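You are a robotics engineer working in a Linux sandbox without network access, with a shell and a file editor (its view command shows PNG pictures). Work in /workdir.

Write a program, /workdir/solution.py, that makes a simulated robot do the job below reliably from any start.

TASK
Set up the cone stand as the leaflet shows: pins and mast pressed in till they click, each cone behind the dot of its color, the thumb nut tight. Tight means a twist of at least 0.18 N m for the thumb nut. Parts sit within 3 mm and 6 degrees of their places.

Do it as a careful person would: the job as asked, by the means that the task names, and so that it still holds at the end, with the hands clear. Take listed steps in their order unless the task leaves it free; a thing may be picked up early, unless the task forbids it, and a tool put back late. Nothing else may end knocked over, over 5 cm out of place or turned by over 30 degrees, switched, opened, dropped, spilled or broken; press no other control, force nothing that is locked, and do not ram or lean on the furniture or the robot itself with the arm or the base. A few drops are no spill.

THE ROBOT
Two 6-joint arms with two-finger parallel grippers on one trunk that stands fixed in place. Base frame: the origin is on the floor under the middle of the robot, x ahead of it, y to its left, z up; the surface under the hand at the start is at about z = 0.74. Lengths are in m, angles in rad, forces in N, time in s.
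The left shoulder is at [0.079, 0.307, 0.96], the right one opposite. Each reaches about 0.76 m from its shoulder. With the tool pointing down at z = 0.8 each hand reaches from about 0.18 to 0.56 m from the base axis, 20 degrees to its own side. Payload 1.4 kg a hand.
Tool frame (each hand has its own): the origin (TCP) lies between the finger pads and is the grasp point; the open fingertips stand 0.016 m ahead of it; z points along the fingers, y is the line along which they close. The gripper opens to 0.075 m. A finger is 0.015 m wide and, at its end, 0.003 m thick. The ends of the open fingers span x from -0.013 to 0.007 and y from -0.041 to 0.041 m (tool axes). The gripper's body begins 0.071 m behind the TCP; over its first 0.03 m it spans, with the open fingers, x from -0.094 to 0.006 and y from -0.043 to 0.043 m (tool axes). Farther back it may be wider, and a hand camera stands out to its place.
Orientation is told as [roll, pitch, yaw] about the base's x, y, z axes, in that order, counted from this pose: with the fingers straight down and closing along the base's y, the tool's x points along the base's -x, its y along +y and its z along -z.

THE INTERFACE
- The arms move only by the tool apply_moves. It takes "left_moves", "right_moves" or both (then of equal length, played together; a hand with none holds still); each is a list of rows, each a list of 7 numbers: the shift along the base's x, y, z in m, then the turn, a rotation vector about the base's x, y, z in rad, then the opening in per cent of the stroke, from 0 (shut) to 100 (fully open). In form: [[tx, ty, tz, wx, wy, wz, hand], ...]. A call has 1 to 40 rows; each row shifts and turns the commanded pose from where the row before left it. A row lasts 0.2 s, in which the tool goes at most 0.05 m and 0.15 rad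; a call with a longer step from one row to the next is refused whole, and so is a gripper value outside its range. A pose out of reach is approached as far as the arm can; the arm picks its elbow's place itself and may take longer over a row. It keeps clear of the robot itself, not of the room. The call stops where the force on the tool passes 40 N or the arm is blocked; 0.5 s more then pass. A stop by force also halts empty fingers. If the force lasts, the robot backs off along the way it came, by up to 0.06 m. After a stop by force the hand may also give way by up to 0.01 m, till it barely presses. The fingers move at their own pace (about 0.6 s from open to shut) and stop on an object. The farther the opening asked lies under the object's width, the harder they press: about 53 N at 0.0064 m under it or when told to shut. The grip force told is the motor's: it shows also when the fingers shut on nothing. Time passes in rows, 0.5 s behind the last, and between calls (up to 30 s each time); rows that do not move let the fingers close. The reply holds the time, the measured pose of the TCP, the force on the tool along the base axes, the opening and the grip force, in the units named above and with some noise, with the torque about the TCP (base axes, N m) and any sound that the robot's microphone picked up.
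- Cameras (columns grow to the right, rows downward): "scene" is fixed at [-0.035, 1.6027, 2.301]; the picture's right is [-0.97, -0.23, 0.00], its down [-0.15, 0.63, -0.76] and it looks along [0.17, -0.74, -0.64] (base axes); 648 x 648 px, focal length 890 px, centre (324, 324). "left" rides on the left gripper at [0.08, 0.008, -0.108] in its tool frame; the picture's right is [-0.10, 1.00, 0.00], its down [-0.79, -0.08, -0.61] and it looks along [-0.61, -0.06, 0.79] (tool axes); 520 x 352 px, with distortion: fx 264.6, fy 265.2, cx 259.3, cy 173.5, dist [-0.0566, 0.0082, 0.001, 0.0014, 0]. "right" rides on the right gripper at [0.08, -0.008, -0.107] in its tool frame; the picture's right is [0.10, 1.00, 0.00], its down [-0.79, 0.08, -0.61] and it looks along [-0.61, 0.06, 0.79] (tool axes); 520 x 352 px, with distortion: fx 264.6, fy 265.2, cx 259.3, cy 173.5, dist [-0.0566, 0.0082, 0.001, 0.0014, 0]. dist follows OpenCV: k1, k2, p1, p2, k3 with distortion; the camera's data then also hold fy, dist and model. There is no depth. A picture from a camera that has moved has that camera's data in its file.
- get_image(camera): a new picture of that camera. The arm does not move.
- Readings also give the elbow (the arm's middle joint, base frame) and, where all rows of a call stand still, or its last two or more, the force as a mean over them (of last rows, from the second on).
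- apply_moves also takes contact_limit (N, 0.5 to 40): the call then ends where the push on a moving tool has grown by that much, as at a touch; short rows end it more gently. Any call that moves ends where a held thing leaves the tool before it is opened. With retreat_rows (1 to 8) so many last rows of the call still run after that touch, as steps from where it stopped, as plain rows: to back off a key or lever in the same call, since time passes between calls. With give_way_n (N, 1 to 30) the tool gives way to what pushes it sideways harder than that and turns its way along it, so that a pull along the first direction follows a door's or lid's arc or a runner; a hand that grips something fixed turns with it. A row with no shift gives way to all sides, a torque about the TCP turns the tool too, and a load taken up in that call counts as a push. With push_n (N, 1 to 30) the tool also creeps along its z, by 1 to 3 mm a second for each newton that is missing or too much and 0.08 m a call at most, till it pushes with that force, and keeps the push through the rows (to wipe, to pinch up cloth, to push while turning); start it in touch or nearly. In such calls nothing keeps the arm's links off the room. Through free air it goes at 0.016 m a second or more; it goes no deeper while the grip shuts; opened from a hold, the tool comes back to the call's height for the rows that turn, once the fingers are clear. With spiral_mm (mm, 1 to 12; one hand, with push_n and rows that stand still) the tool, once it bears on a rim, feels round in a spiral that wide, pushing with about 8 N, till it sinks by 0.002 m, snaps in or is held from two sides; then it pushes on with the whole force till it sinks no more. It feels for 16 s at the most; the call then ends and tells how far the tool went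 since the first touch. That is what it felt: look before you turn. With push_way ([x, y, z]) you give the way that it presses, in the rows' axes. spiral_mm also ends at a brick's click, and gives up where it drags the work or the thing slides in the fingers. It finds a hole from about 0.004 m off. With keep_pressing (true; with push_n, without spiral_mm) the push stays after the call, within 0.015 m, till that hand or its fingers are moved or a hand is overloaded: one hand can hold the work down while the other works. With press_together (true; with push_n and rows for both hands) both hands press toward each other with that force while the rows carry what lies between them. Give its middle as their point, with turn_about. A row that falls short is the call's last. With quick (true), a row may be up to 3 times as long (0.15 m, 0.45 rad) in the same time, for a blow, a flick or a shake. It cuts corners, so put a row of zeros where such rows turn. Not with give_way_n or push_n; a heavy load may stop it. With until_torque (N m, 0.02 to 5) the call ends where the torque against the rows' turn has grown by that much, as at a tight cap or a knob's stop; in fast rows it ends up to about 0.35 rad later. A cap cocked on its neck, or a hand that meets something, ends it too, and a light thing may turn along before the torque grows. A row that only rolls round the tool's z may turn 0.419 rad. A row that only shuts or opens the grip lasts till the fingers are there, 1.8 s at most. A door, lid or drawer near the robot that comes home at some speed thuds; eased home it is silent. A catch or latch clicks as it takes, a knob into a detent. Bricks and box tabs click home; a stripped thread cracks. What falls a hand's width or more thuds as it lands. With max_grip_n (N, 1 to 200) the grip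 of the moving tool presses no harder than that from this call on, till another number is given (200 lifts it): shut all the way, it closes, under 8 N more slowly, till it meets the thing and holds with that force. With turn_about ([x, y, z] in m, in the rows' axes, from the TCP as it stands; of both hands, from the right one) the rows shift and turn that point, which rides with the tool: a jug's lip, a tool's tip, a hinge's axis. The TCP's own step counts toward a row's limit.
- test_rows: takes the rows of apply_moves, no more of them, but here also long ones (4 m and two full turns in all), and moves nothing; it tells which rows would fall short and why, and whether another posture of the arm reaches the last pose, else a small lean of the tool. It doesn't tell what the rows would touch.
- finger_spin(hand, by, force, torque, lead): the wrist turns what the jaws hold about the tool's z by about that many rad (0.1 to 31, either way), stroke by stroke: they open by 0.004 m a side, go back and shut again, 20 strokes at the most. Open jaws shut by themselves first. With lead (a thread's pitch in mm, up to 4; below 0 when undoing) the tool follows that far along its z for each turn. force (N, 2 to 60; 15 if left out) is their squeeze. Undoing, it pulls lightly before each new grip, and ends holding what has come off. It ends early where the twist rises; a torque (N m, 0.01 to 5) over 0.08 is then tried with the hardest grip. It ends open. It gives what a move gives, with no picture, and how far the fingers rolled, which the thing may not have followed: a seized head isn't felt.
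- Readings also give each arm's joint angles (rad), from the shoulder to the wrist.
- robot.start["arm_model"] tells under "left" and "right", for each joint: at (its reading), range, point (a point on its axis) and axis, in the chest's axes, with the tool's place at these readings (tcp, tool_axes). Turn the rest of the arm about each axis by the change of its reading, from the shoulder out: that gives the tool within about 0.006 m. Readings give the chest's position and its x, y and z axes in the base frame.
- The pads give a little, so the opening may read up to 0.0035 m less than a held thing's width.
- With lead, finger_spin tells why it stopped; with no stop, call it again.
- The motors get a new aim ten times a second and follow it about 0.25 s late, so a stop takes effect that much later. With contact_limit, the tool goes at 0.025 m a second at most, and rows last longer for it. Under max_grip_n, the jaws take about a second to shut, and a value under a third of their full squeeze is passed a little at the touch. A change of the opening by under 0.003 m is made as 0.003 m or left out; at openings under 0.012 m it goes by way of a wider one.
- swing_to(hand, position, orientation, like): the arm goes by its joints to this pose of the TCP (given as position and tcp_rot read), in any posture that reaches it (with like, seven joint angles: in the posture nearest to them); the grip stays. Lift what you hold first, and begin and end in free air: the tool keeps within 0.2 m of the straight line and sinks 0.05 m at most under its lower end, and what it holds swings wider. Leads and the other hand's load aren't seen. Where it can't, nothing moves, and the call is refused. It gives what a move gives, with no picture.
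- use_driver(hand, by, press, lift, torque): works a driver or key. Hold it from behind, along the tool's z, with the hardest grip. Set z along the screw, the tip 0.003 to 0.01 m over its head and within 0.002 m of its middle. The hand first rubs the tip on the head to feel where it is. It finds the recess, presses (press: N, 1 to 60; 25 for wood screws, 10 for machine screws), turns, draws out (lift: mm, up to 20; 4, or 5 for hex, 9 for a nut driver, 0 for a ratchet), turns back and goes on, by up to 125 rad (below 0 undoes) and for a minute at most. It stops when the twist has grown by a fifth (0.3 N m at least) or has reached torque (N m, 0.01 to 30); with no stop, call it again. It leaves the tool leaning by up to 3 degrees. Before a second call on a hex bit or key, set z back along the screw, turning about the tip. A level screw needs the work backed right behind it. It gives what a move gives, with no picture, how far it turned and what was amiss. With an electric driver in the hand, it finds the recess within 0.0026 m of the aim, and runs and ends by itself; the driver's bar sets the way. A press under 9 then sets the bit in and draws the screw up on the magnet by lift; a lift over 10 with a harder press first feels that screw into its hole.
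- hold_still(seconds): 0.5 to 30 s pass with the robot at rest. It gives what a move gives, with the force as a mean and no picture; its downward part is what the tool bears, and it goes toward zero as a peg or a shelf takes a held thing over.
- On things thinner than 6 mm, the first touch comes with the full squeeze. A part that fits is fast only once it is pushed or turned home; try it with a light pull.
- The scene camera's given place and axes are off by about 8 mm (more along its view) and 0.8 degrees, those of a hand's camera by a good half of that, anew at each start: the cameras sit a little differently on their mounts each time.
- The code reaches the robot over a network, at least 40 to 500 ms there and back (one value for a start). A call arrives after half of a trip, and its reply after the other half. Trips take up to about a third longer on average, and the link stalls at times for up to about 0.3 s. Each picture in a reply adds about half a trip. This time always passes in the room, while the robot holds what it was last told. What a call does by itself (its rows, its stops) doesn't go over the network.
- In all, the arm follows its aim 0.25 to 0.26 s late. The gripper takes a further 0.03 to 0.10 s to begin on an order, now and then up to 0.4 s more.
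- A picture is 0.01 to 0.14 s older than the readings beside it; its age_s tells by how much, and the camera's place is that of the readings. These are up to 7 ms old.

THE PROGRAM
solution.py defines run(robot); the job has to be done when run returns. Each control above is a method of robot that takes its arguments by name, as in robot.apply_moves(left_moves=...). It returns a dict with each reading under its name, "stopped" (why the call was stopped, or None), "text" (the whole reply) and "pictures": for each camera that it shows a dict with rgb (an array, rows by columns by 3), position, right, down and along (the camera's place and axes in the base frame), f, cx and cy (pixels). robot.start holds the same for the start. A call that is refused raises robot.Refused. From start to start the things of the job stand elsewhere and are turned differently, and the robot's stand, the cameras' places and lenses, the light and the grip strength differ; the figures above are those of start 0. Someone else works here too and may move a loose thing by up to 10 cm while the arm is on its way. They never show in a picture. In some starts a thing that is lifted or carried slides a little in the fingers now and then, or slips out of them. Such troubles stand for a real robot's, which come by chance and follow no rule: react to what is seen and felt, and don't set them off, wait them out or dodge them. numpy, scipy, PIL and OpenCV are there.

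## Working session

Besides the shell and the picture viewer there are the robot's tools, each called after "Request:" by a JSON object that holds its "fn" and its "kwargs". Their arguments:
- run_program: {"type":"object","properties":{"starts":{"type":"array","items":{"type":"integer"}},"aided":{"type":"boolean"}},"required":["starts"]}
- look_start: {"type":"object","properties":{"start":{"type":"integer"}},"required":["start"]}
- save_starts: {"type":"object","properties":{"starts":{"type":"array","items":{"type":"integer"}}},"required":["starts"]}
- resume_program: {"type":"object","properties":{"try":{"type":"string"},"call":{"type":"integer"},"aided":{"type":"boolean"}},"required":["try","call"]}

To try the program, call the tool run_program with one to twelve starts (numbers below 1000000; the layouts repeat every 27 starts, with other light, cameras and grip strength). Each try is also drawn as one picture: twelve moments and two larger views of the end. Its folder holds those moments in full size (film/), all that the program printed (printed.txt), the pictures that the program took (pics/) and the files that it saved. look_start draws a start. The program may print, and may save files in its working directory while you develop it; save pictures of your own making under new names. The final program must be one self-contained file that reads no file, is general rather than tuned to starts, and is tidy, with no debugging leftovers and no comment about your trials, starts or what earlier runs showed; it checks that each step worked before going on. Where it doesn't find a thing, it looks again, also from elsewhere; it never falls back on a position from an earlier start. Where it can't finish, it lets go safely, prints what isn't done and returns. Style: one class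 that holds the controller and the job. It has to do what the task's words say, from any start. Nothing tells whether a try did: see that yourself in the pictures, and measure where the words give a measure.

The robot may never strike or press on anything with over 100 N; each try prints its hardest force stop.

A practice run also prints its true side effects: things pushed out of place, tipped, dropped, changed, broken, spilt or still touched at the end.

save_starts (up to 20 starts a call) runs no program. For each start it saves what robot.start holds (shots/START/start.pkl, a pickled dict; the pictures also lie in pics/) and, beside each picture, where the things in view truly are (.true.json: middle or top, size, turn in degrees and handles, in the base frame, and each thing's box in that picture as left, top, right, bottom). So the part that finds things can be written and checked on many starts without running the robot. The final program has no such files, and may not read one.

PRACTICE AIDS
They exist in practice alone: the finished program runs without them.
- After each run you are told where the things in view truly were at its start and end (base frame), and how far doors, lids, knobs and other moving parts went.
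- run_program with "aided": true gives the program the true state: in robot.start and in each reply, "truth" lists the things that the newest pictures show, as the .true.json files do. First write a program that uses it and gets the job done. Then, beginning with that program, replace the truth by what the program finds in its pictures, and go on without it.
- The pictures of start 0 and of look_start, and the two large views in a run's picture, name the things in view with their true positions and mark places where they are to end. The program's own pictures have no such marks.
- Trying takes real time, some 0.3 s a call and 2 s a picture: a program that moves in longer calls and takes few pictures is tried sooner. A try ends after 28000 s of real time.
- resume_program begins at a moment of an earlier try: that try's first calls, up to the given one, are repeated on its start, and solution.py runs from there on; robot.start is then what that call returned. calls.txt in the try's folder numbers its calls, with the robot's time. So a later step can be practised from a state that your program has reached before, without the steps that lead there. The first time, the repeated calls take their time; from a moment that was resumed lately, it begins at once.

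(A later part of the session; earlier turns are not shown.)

View /workdir/v/a.png

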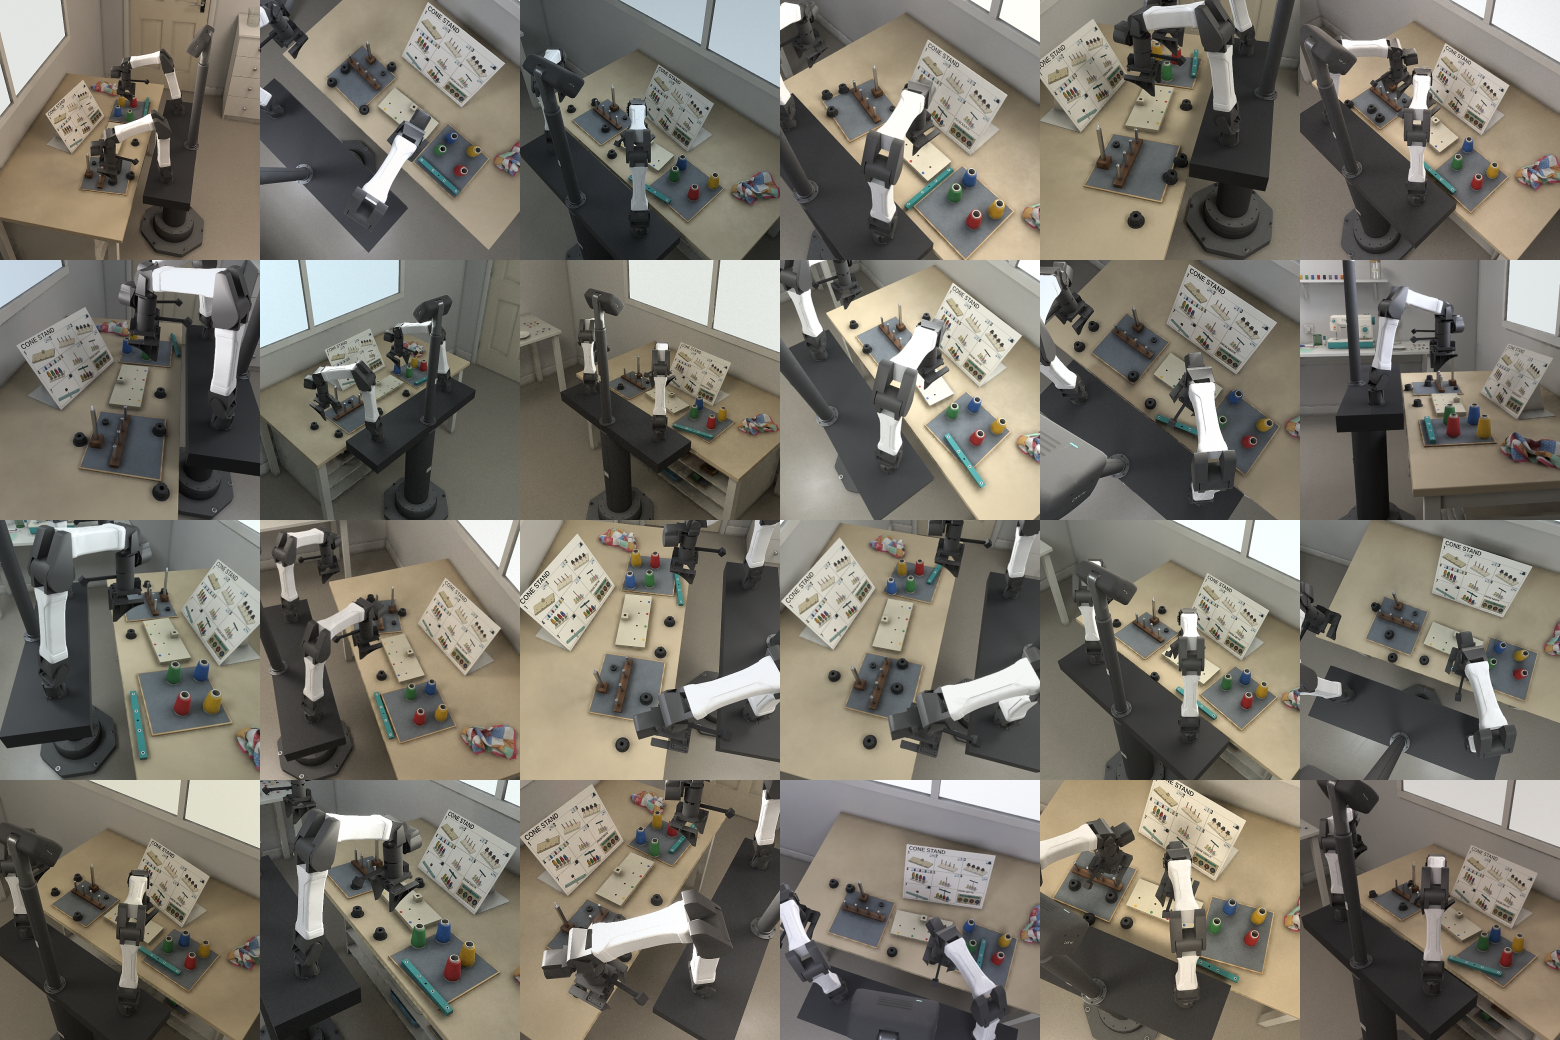

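```bash
cd /workdir; ls; wc -l src/*.py dev.py
```

```text
__pycache__
cal.pkl
cam.py
dev.py
dump.py
dump.txt
dump2.py
e1.py
e2.py
edge0.py
kin.py
kin0.py
lib.py
mk.sh
mont.py
pics
runs
shots
shots.py
solution.py
src
start0
t1.py
t10.py
t11.py
t2.py
t3.py
t4.py
t5.py
t6.py
t7.py
t8.py
t9.py
v
x1.py
x2.py
x3.py
x4.py
x5.py
x6.py
x7.py
x8.py
xlib.py
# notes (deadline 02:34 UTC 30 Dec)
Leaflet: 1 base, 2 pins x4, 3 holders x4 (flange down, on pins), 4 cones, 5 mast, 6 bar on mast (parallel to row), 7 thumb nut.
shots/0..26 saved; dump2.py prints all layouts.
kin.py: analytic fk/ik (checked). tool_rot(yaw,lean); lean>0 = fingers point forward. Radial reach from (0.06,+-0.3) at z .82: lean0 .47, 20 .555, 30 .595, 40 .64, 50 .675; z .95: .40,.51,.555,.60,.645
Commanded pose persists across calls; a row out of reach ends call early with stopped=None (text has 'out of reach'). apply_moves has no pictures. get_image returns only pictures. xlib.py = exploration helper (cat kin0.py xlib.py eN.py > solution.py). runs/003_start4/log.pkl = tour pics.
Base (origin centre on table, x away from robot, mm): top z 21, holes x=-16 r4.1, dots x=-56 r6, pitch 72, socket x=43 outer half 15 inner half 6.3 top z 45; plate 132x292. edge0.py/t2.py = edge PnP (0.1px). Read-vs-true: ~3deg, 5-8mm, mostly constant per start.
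runs/004_start6,11/log.pkl: finger pics (tag finger) + calibration poses (tag cal). Base is loose & may be moved by 'someone' early (start 11: +55mm).
Joints: backlash-like deadband mrad ~[5,14,11,11,9,8]; decaying dither (8 rows, 1.5x) gives ~0.7mm. Real time ~0.7 s per sim s, 2 starts ran in parallel.
'arm would meet the other arm' also cuts a call short (cmd pose then = where it got to).
  228 src/a_geo.py
  290 src/b_vis.py
   47 src/c_parts.py
  336 src/d_ctl.py
   85 dev.py
  986 total
```

```bash
cd /workdir; cat src/a_geo.py
```

```text
"""Sets up the cone stand: pins, holders, cones, mast, guide bar and thumb nut.

The arms' readings are off by millimetres and degrees, so the hand cameras do the measuring.
Each camera is first tied to its fingers, then both arms are calibrated on the stand's base, and
every part is found by fitting its outline to the edges in a picture.  Poses are 4 x 4 matrices.
"""
import math
from types import SimpleNamespace as Record

import cv2
import numpy as np
from scipy.spatial.transform import Rotation

MM = 0.001
DEG = math.pi / 180
UP = np.array([0.0, 0.0, 1.0])
TABLE = 0.74

# ------------------------------------------------------------------------------------ poses


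def turn(vector):
    """Rotation matrix of a rotation vector."""
    return cv2.Rodrigues(np.asarray(vector, float))[0]


def turn_of(matrix):
    """Rotation vector of a rotation matrix."""
    return Rotation.from_matrix(matrix[:3, :3]).as_rotvec()


def pose(position=(0, 0, 0), rotation=np.eye(3)):
    result = np.eye(4)
    result[:3, :3], result[:3, 3] = rotation, position
    return result


def shift(x=0.0, y=0.0, z=0.0):
    return pose((x, y, z))


def spin(angle):
    return pose(rotation=turn(UP * angle))


def nudge(step):
    """Pose of a six-vector: a shift and a rotation vector."""
    return pose(step[:3], turn(step[3:]))


def gap(start, end):
    """The six-vector that leads from one pose to another, in the first one's axes."""
    between = inverse(start) @ end
    return np.r_[between[:3, 3], turn_of(between)]


def inverse(frame):
    return pose(-frame[:3, 3] @ frame[:3, :3], frame[:3, :3].T)


def carry(frame, points):
    return np.asarray(points) @ frame[:3, :3].T + frame[:3, 3]


def place_of(frame):
    return frame[:3, 3]


def heading(frame):
    return math.atan2(frame[1, 0], frame[0, 0])


def tilt_of(frame):
    return math.acos(min(1.0, frame[2, 2]))


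def wrap(angle, period=2 * math.pi):
    return (angle + period / 2) % period - period / 2


def norm(vectors):
    return np.linalg.norm(vectors, axis=-1)


def unit(vectors):
    return vectors / (norm(vectors)[..., None] + 1e-12)


def skew(v):
    return np.array([[0, -v[2], v[1]], [v[2], 0, -v[0]], [-v[1], v[0], 0]])


def transport(frame):
    """Matrix that turns a six-vector in a frame's axes into one in its parent's axes."""
    rotation = frame[:3, :3]
    return np.block([[rotation, skew(frame[:3, 3]) @ rotation], [np.zeros((3, 3)), rotation]])


def spread(*sigmas):
    return np.diag(np.square(sigmas))


FINGERS_DOWN = np.diag([-1.0, 1.0, -1.0])


def hand_pose(position, yaw, lean):
    """Tool pose that faces along yaw, with the fingers leaning forward from straight down."""
    return pose(position, turn(UP * yaw) @ turn([0, -lean, 0]) @ FINGERS_DOWN)


# -------------------------------------------------------------------------------------- arm

SHOULDER_OUT, UPPER_ARM, FOREARM, WRIST = 0.02, 0.264, (0.245, 0.06), 0.074
WRIST_TO_TOOL = np.array([0.044, 0.0, 0.1663])
TOOL_AXES = np.array([[0, 0, 1.0], [0, 1, 0], [-1, 0, 0]])
JOINT_LOW = np.array([-2.0, -1.535, 0.035, -1.535, 0.035, -2.059])
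JOINT_HIGH = np.array([2.0, 2.059, 3.054, 1.535, 3.106, 2.059])
JOINT_SLACK = np.array([5, 14, 11, 11, 9, 8]) * 1e-3   # lag of each joint through friction
JOINT_STIFFNESS = np.array([80, 80, 80, 10, 10, 10.0])
ARM_ERRORS = np.r_[[0.03] * 6, [0.002] * 3, [0.004] * 3, [0.04] * 3]


def shoulder(side):
    """Where the first joint's axis is; side is 1 for the right arm and -1 for the left."""
    return np.array([0.06, -0.3 * side, 0.96])


def forward(side, q):
    """Tool pose, joint places and joint axes for six joint angles."""
    first = turn((0, 0, side * q[0]))
    upper = first @ turn((0, q[1], 0))
    fore = upper @ turn((0, q[2] - math.pi / 2, 0))
    wrist = fore @ turn((0, q[3], 0))
    swung = wrist @ turn((0, 0, side * (math.pi / 2 - q[4])))
    tool = swung @ turn((side * q[5], 0, 0)) @ TOOL_AXES
    places = np.cumsum([shoulder(side), SHOULDER_OUT * first[:, 0], UPPER_ARM * upper[:, 2],
                        fore @ (FOREARM[0], 0, FOREARM[1]), WRIST * wrist[:, 0], 0 * UP], axis=0)
    axes = np.array([side * UP, *[first[:, 1]] * 3, -side * wrist[:, 2], side * swung[:, 0]])
    return pose(places[5] + tool @ WRIST_TO_TOOL, tool), places, axes


def backward(side, tool):
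    """Joint angles for a tool pose, or None if it is too far."""
    wrist = carry(tool, -WRIST_TO_TOOL) - shoulder(side)
    swing = math.atan2(wrist[1], wrist[0])
    m = turn((0, 0, -swing)) @ tool[:3, :3] @ TOOL_AXES.T
    pitch = math.atan2(-m[2, 0], m[0, 0])
    out = math.hypot(wrist[0], wrist[1]) - SHOULDER_OUT - WRIST * math.cos(pitch)
    up = wrist[2] + WRIST * math.sin(pitch)
    fore = math.hypot(*FOREARM)
    cosine = (out * out + up * up - UPPER_ARM ** 2 - fore ** 2) / (2 * UPPER_ARM * fore)
    if abs(cosine) > 1:
        return None
    bend = math.acos(cosine)
    q2 = math.atan2(out, up) - math.atan2(fore * math.sin(bend), UPPER_ARM + fore * cosine)
    q3 = bend + math.atan2(FOREARM[1], FOREARM[0])
    return np.array([side * swing, q2, q3, pitch - q2 - q3 + math.pi / 2,
                     math.pi / 2 - side * math.asin(max(-1.0, min(1.0, m[1, 0]))),
                     side * math.atan2(-m[1, 2], m[1, 1])])


def joint_room(q):
    """How far the joints are from their ends and the elbow from being stretched."""
    if q is None:
        return -1.0
    return min((q - JOINT_LOW).min(), (JOINT_HIGH - q).min(), (q[2] - 0.4) / 3)


def lead_for(side, q, point, force):
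    """How far the command must lead the soft joints for them to put a force on a point."""
    _, places, axes = forward(side, q)
    return (np.cross(point - places, force) * axes).sum(1) / JOINT_STIFFNESS


def weight_torques(q):
    """Rough torque of the arm's own weight on the shoulder, elbow and wrist."""
    fore = q[1] + q[2] - math.pi / 2
    wrist = 1.6 * math.cos(fore + q[3])
    elbow = wrist + 4.5 * math.cos(fore - 0.24)
    return np.array([elbow + 7.6 * math.sin(q[1]), elbow, wrist])


def joint_errors(errors, q):
    """True minus read joint angles.  errors: six offsets, three sags, the tool's six-vector."""
    return errors[:6] + np.r_[0, errors[6:9] * weight_torques(q), 0, 0]


def true_tool(side, errors, q):
    return forward(side, q + joint_errors(errors, q))[0] @ nudge(errors[9:])


def read_joints(side, errors, tool):
    """The joint readings at which the tool truly has this pose, or None."""
    true = backward(side, tool @ inverse(nudge(errors[9:])))
    if true is None:
        return None
    return true - joint_errors(errors, true - errors[:6])


# -------------------------------------------------------------------------------- clearance

def hand_balls(opening):
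    """Balls (x, y, z, radius) in the tool frame that fill the fingers, gripper and camera."""
    finger = [(4, 1.5, 13, 3), (-4, 1.5, 13, 3), (3, 3, 0, 4), (-12, 3, 0, 4), (2, 5, -15, 6),
              (-25, 5, -15, 6), (-2, 9, -35, 10), (-22, 9, -35, 10), (-40, 7, -35, 8),
              (-6, 14, -58, 15), (-32, 14, -58, 15), (-58, 12, -58, 14)]
    balls = [(x, s * (y + opening / MM / 2), z, r) for x, y, z, r in finger for s in (-1, 1)]
    balls += [(x, y, -85, 20) for x in (-12, -44, -76) for y in (-28, 0, 28)]
    balls += [(-44, 0, -125, 35), (-44, 0, -165, 38), (-95, 0, -165, 35)]
    balls += [(x, 0, -118, 9) for x in (0, 20, 40, 60)] + [(88, 0, -118, 19)]
    return np.array(balls) * MM


def block(frame, half_x, half_y, radius, low, high):
    """An upright obstacle with a rounded rectangle as its footprint."""
    return [*frame[:2, 3], heading(frame), half_x, half_y, radius, low, high]


def clearance(balls, blocks):
    """Least distance from any of the balls to any of the blocks."""
    x, y, yaw, half_x, half_y, radius, low, high = np.asarray(blocks).T
    dx, dy, z = balls[:, :1] - x, balls[:, 1:2] - y, balls[:, 2:3]
    along = np.maximum(abs(dx * np.cos(yaw) + dy * np.sin(yaw)) - half_x, 0)
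    across = np.maximum(abs(dy * np.cos(yaw) - dx * np.sin(yaw)) - half_y, 0)
    beside, above = np.hypot(along, across) - radius, np.maximum(low - z, z - high)
    outside = np.hypot(np.maximum(beside, 0), np.maximum(above, 0))
    return (outside + np.minimum(np.maximum(beside, above), 0) - balls[:, 3:]).min()
```

```bash
cd /workdir; cat src/b_vis.py
```

```text
# --------------------------------------------------------------------------------- pictures

def make_shot(picture, camera):
    """A picture with its lens, the camera's pose and the layers that the edge search uses."""
    rgb = np.ascontiguousarray(picture['rgb'])
    smooth = cv2.GaussianBlur(rgb.astype(np.float32), (0, 0), 0.8)
    logs = cv2.GaussianBlur(np.log(smooth + 15), (0, 0), 1.0)
    return Record(rgb=rgb, smooth=smooth, camera=camera, hidden=np.zeros(rgb.shape[:2], np.uint8),
                  slope_u=cv2.Sobel(logs, -1, 1, 0) / 8, slope_v=cv2.Sobel(logs, -1, 0, 1) / 8,
                  focal=np.array([picture['f'], picture.get('fy', picture['f'])]),
                  centre=np.array([picture['cx'], picture['cy']]),
                  lens=np.array(picture.get('dist', np.zeros(5)), float))


def project(shot, points):
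    """Pixels of points; those far outside the view all land outside the picture."""
    local = carry(inverse(shot.camera), points)
    flat = np.clip(local[..., :2] / np.maximum(local[..., 2:], 1e-3), -1.6, 1.6)
    x, y = flat[..., 0], flat[..., 1]
    k1, k2, p1, p2, k3 = shot.lens
    r = x * x + y * y
    gain = 1 + r * (k1 + r * (k2 + r * k3))
    bent = np.stack([x * gain + 2 * p1 * x * y + p2 * (r + 2 * x * x),
                     y * gain + 2 * p2 * x * y + p1 * (r + 2 * y * y)], -1)
    return bent * shot.focal + shot.centre


def rays(shot, pixels):
    matrix = np.array([[shot.focal[0], 0, shot.centre[0]], [0, shot.focal[1], shot.centre[1]],
                       [0, 0, 1]])
    flat = cv2.undistortPoints(np.reshape(pixels, (-1, 1, 2)).astype(float), matrix, shot.lens)
    return np.c_[flat[:, 0], np.ones(len(flat))] @ shot.camera[:3, :3].T


def on_level(shot, pixels, height):
    """Where the rays of pixels meet a level plane."""
    way, eye = rays(shot, pixels), place_of(shot.camera)
    return eye + way * (height - eye[2]) / np.minimum(way[:, 2:], -1e-3)


def sample(layer, pixels):
    grid = np.float32(pixels).reshape(-1, pixels.shape[-2], 2)
    values = cv2.remap(layer, grid, None, cv2.INTER_LINEAR)
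    return values.reshape(pixels.shape[:-1] + layer.shape[2:])


def in_view(shot, pixels, hidden=None):
    hidden = shot.hidden if hidden is None else hidden
    size = np.array(hidden.shape[::-1])
    index = np.clip(np.round(pixels), 0, size - 1).astype(int)
    inside = ((pixels > 3) & (pixels < size - 4)).all(-1)
    return inside & (hidden[index[..., 1], index[..., 0]] == 0)


def cover(mask, shot, points, border=2):
    """Marks the convex hull of points in a mask."""
    hull = cv2.convexHull(np.int32(np.round(project(shot, points))))
    cv2.fillConvexPoly(mask, hull, 1)
    cv2.polylines(mask, [hull], True, 1, 2 * border + 1)


# An outline is an array of rows (point, tangent, shade).  Seen from the camera, it runs
# counterclockwise round what it bounds; shade is 1 where that is darker than its surround,
# -1 where it is lighter and 0 where it may be either.

def line(start, end, count, shade=0):
    start, end = np.array(start, float), np.array(end, float)
    steps = (np.arange(count)[:, None] + 1) / (count + 1)
    return np.c_[start + steps * (end - start), np.tile([*unit(end - start), shade], (count, 1))]


def arc(centre, radius, count, shade=0, middle=0.0, half=math.pi):
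    angles = middle + half * (2 * np.arange(count) + 1 - count) / count
    out = np.c_[np.cos(angles), np.sin(angles), np.zeros(count)]
    return np.c_[centre + radius * out, np.cross(UP, out), np.full(count, shade)]


def frame_lines(centre, half_x, half_y, counts, shade=0):
    corners = centre + np.array([[1, -1, 0], [1, 1, 0], [-1, 1, 0], [-1, -1, 0]]) * (half_x, half_y, 0)
    return np.vstack([line(corners[i], corners[(i + 1) % 4], counts[i % 2], shade) for i in range(4)])


def trace(shot, frame, outline):
    """Points, pixels, outward normals and shades of an outline at a pose."""
    rows = outline(carry(inverse(frame), place_of(shot.camera)))
    points = carry(frame, rows[:, :3])
    pixels = project(shot, points)
    along = unit(project(shot, points + 1e-4 * rows[:, 3:6] @ frame[:3, :3].T) - pixels)
    return points, pixels, np.c_[-along[:, 1], along[:, 0]], rows[:, 6]


def edge_strength(shot, pixels, normals, shades):
    """0 to 1: how clearly an edge of the right direction and shade lies at each pixel."""
    du, dv = sample(shot.slope_u, pixels), sample(shot.slope_v, pixels)
    across = du * normals[:, :1] + dv * normals[:, 1:]
    along = dv * normals[:, :1] - du * normals[:, 1:]
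    right_way = across.sum(-1) * shades >= 0
    return np.clip((norm(across) - 0.7 * norm(along)) * right_way / 0.08, 0, 1)


def best_shift(shot, frame, outline, offsets, hidden=None):
    """The pose, among those shifted by the offsets, whose outline lies best on edges."""
    points, _, normals, shades = trace(shot, frame, outline)
    pixels = project(shot, points + offsets[:, None])
    seen = in_view(shot, pixels, hidden)
    scores = (edge_strength(shot, pixels, normals, shades) * seen).sum(1)
    scores = scores / (0.7 * seen.sum(1) + 0.3 * seen.sum(1).max() + 1)
    return pose(offsets[scores.argmax()]) @ frame, scores.max()


def grid(step, *reaches):
    axes = [np.arange(-round(reach / step), round(reach / step) + 1) * step for reach in reaches]
    return np.stack(np.meshgrid(*axes), -1).reshape(-1, len(reaches))


def find_edges(shot, pixels, normals, shades, reach):
    """Offset along each normal of the strongest edge within reach, and its contrast."""
    steps = np.arange(-reach - 1, reach + 1.01, 0.5)
    profile = sample(shot.smooth, pixels[:, None] + steps[:, None] * normals[:, None])
    rise = profile[:, 2:] - profile[:, :-2]
    height = norm(rise) * (rise.sum(-1) * shades[:, None] >= 0)
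    steps = steps[1:-1]
    peak = (height[:, 1:-1] >= height[:, :-2]) & (height[:, 1:-1] >= height[:, 2:])
    best = (peak * height[:, 1:-1] / (1 + (steps[1:-1] / reach) ** 2)).argmax(1)
    rows = np.arange(len(pixels))
    before, top, after = height[rows, best], height[rows, best + 1], height[rows, best + 2]
    offsets = steps[best + 1] + 0.25 * (before - after) / np.minimum(before - 2 * top + after, -1e-6)
    found = peak[rows, best]
    return np.where(found, offsets, 0), found * top / (profile[rows, best + 2].mean(-1) + 15)


def fit_outline(shots, outline, start, prior, doubt, reaches=(4, 3, 2, 2)):
    """Moves a pose till its outline lies on the edges in the (shot, hidden mask) pairs.

    prior and doubt are what was known before: a pose and a covariance in that pose's axes.
    Returns the pose, its covariance, and the number and the share of points that found an edge.
    """
    frame, known = start, np.linalg.inv(doubt)
    for reach in reaches:
        marks = []
        for shot, hidden in shots:
            points, pixels, normals, shades = trace(shot, frame, outline)
            offsets, contrast = find_edges(shot, pixels, normals, shades, reach)
            seen = in_view(shot, pixels, hidden)
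            marks.append((shot, carry(inverse(frame), points)[seen], normals[seen],
                          (pixels + offsets[:, None] * normals)[seen], contrast[seen]))

        def misses(at):
            return np.concatenate([((project(shot, carry(at, local)) - goal) * normals).sum(1)
                                   for shot, local, normals, goal, _ in marks])

        trust = np.clip((np.concatenate([mark[4] for mark in marks]) - 0.03) / 0.12, 0, 1)
        for _ in range(3):
            miss = misses(frame)
            slopes = np.array([misses(frame @ nudge(1e-5 * axis)) - miss for axis in np.eye(6)]) / 1e-5
            weights = trust / (1 + (3 * miss / reach) ** 2) ** 2 / 0.6 ** 2
            information = known + (slopes * weights) @ slopes.T
            pull = (slopes * weights) @ miss + known @ gap(prior, frame)
            frame = frame @ nudge(-np.linalg.solve(information, pull))
    hits = int(((abs(misses(frame)) < 0.8) & (trust > 0.15)).sum())
    return Record(frame=frame, doubt=np.linalg.inv(information), hits=hits,
                  share=hits / max(len(trust), 1))


# ---------------------------------------------------------------------------------- gripper

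# The open fingers' outline as the left camera sees it (mm, tool frame); the right is its mirror.
FINGER_CORNERS = np.array([
    (7.5, -66.3, -63.7), (7.0, -45.0, -11.6), (7.0, -40.2, 15.8), (6.0, -37.9, 16.3),
    (-6.0, -37.4, 15.0), (-60.5, -39.7, -52.4), (-67.2, 41.2, -46.7), (-6.0, 37.4, 14.3),
    (5.6, 37.9, 16.9), (6.9, 40.2, 16.1), (7.2, 45.0, -11.9), (7.2, 62.4, -53.4),
    (8.5, 2.8, -64.3), (7.9, 27.5, -63.9)]) * MM
FINGER_EDGES = [(0, 1, 10), (1, 2, 6), (2, 3, 2), (3, 4, 3), (4, 5, 14), (6, 7, 14), (7, 8, 3),
                (8, 9, 2), (9, 10, 6), (10, 11, 10), (12, 13, 6)]
STROKE = 0.075


def finger_outline(side):
    corners = FINGER_CORNERS * (1, -side, 1)
    rows = np.vstack([line(corners[a], corners[b], count, 1) for a, b, count in FINGER_EDGES])
    rows[:, 3:6] *= side
    return lambda eye: rows


def gripper_pieces(opening):
    """Corners of convex pieces that together fill the gripper, in the tool frame."""
    tip = [(7, 0, 16.5), (7, 3, 16.5), (-6, 0, 15.5), (-6, 3, 15.5)]
    knee = [(7.5, 0, -12), (7.5, 8, -12), (-30, 0, -12), (-30, 5, -12)]
    root = [(8, 2, -53), (8, 28, -53), (8, 2, -75), (8, 30, -75), (-75, 2, -60), (-75, 30, -75)]
    pieces = [(np.array(piece) * MM + (0, opening / 2, 0)) * (1, s, 1)
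              for piece in (tip + knee, knee + root) for s in (-1, 1)]
    wide = max(0.05, opening / 2 + 0.03)
    return pieces + [np.array([(x, y, z) for x in (0.009, -0.09) for y in (-wide, wide)
                               for z in (-0.062, -0.1)])]


# ------------------------------------------------------------------------------------- base
# Its frame lies on the table under its middle; x points away from the row of dots.

BASE_HALF = (0.066, 0.146)
BASE_TOP, SOCKET_TOP = 0.021, 0.045
SLOTS = np.array([1.5, 0.5, -0.5, -1.5]) * 0.072
HOLES = np.array([(-0.016, y, BASE_TOP) for y in SLOTS])
DOTS = np.array([(-0.056, y, BASE_TOP) for y in SLOTS])
SOCKET = np.array([0.043, 0.0, SOCKET_TOP])
BASE_EDGES = np.vstack([arc(hole, 4 * MM, 16, 1) for hole in HOLES]
                       + [arc(dot, 5.9 * MM, 20, 1) for dot in DOTS]
                       + [frame_lines(SOCKET, 6.3 * MM, 6.3 * MM, (5, 5), 1),
                          frame_lines(SOCKET, 14.9 * MM, 14.9 * MM, (6, 6)),
                          frame_lines(UP * BASE_TOP, *BASE_HALF, (30, 14))])
# Colours as shares of red, green and blue against the base's cream.
COLOURS = {'yellow': (0.50, 0.38, 0.12), 'green': (0.23, 0.47, 0.30),
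           'red': (0.62, 0.17, 0.21), 'blue': (0.16, 0.29, 0.55), 'dark': (0.35, 0.33, 0.32)}


def base_outline(eye):
    return BASE_EDGES


def base_marks(shot):
    """Small spots on a light ground: their pixels, places and colour names."""
    low = shot.smooth.min(2)
    marks = []
    for size in (15, 41):
        kernel = cv2.getStructuringElement(cv2.MORPH_RECT, (size, size))
        ground = cv2.morphologyEx(shot.smooth, cv2.MORPH_CLOSE, kernel)
        spots = np.uint8((low < 0.68 * ground.min(2)) & (shot.hidden == 0))
        count, labels, stats, middles = cv2.connectedComponentsWithStats(spots)
        for index in range(1, count):
            left, top, width, height, area = stats[index]
            if area < 6 or max(width, height) > 1.3 * size or area < 0.5 * width * height:
                continue
            place = on_level(shot, middles[index], TABLE + BASE_TOP)[0]
            depth = carry(inverse(shot.camera), place)[2]
            if not 4 * MM < max(width, height) * depth / shot.focal[0] < 22 * MM:
                continue
            u, v = np.round(middles[index]).astype(int)
            tint = (shot.smooth[v, u] + 3) / (ground[v, u] + 3)
            name = min(COLOURS, key=lambda key: norm(tint / tint.sum() - COLOURS[key]))
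            if all(norm(mark.pixel - middles[index]) > 3 for mark in marks):
                marks.append(Record(pixel=middles[index], place=place, colour=name))
    return marks


def find_base(shot, colours=None):
    """The base's rough pose and its dots' colours from left to right, or None.

    With the colours known, two dots are enough; without them all four have to show.
    """
    marks = base_marks(shot)
    dots = [mark for mark in marks if mark.colour != 'dark']
    if len(dots) < 2:
        return None
    places = np.array([complex(*mark.place[:2]) for mark in marks])
    model = np.array([complex(*point[:2]) for point in (*DOTS, *HOLES)])
    best = None
    for one in dots:
        for other in dots:
            slots = (0, 3) if colours is None else [colours.index(m.colour) for m in (one, other)]
            if slots[0] >= slots[1]:
                continue
            start, end = complex(*one.place[:2]), complex(*other.place[:2])
            factor = (end - start) / (model[slots[1]] - model[slots[0]])
            if not 0.8 < abs(factor) < 1.25 or abs(np.angle(factor)) > 60 * DEG:
                continue
            apart = abs((start + factor * (model - model[slots[0]]))[:, None] - places)
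            match = [marks[row.argmin()] if row.min() < 8 * MM else None for row in apart]
            names = [mark and mark.colour for mark in match[:4]]
            if colours is None and set(names) != set(COLOURS) - {'dark'}:
                continue
            names = colours or names
            pairs = [(point, mark.pixel) for point, mark, name
                     in zip((*DOTS, *HOLES), match, names + ['dark'] * 4) if mark and mark.colour == name]
            if best is None or len(pairs) > len(best[0]):
                middle = start - factor * model[slots[0]]
                best = pairs, shift(middle.real, middle.imag, TABLE) @ spin(np.angle(factor)), names
    if best is None:
        return None
    pairs, start, names = best
    points, pixels = map(np.array, zip(*pairs))
    frame, known = start, np.linalg.inv(spread(0.05, 0.05, 0.01, 0.04, 0.04, 0.3))
    for _ in range(6):
        miss = (project(shot, carry(frame, points)) - pixels).ravel()
        slopes = np.array([(project(shot, carry(frame @ nudge(1e-5 * axis), points)) - pixels).ravel()
                           - miss for axis in np.eye(6)]) / 1e-5
        frame = frame @ nudge(-np.linalg.solve(known + slopes @ slopes.T,
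                                               slopes @ miss + known @ gap(start, frame)))
    return Record(frame=frame, colours=names, marks=len(pairs))
```

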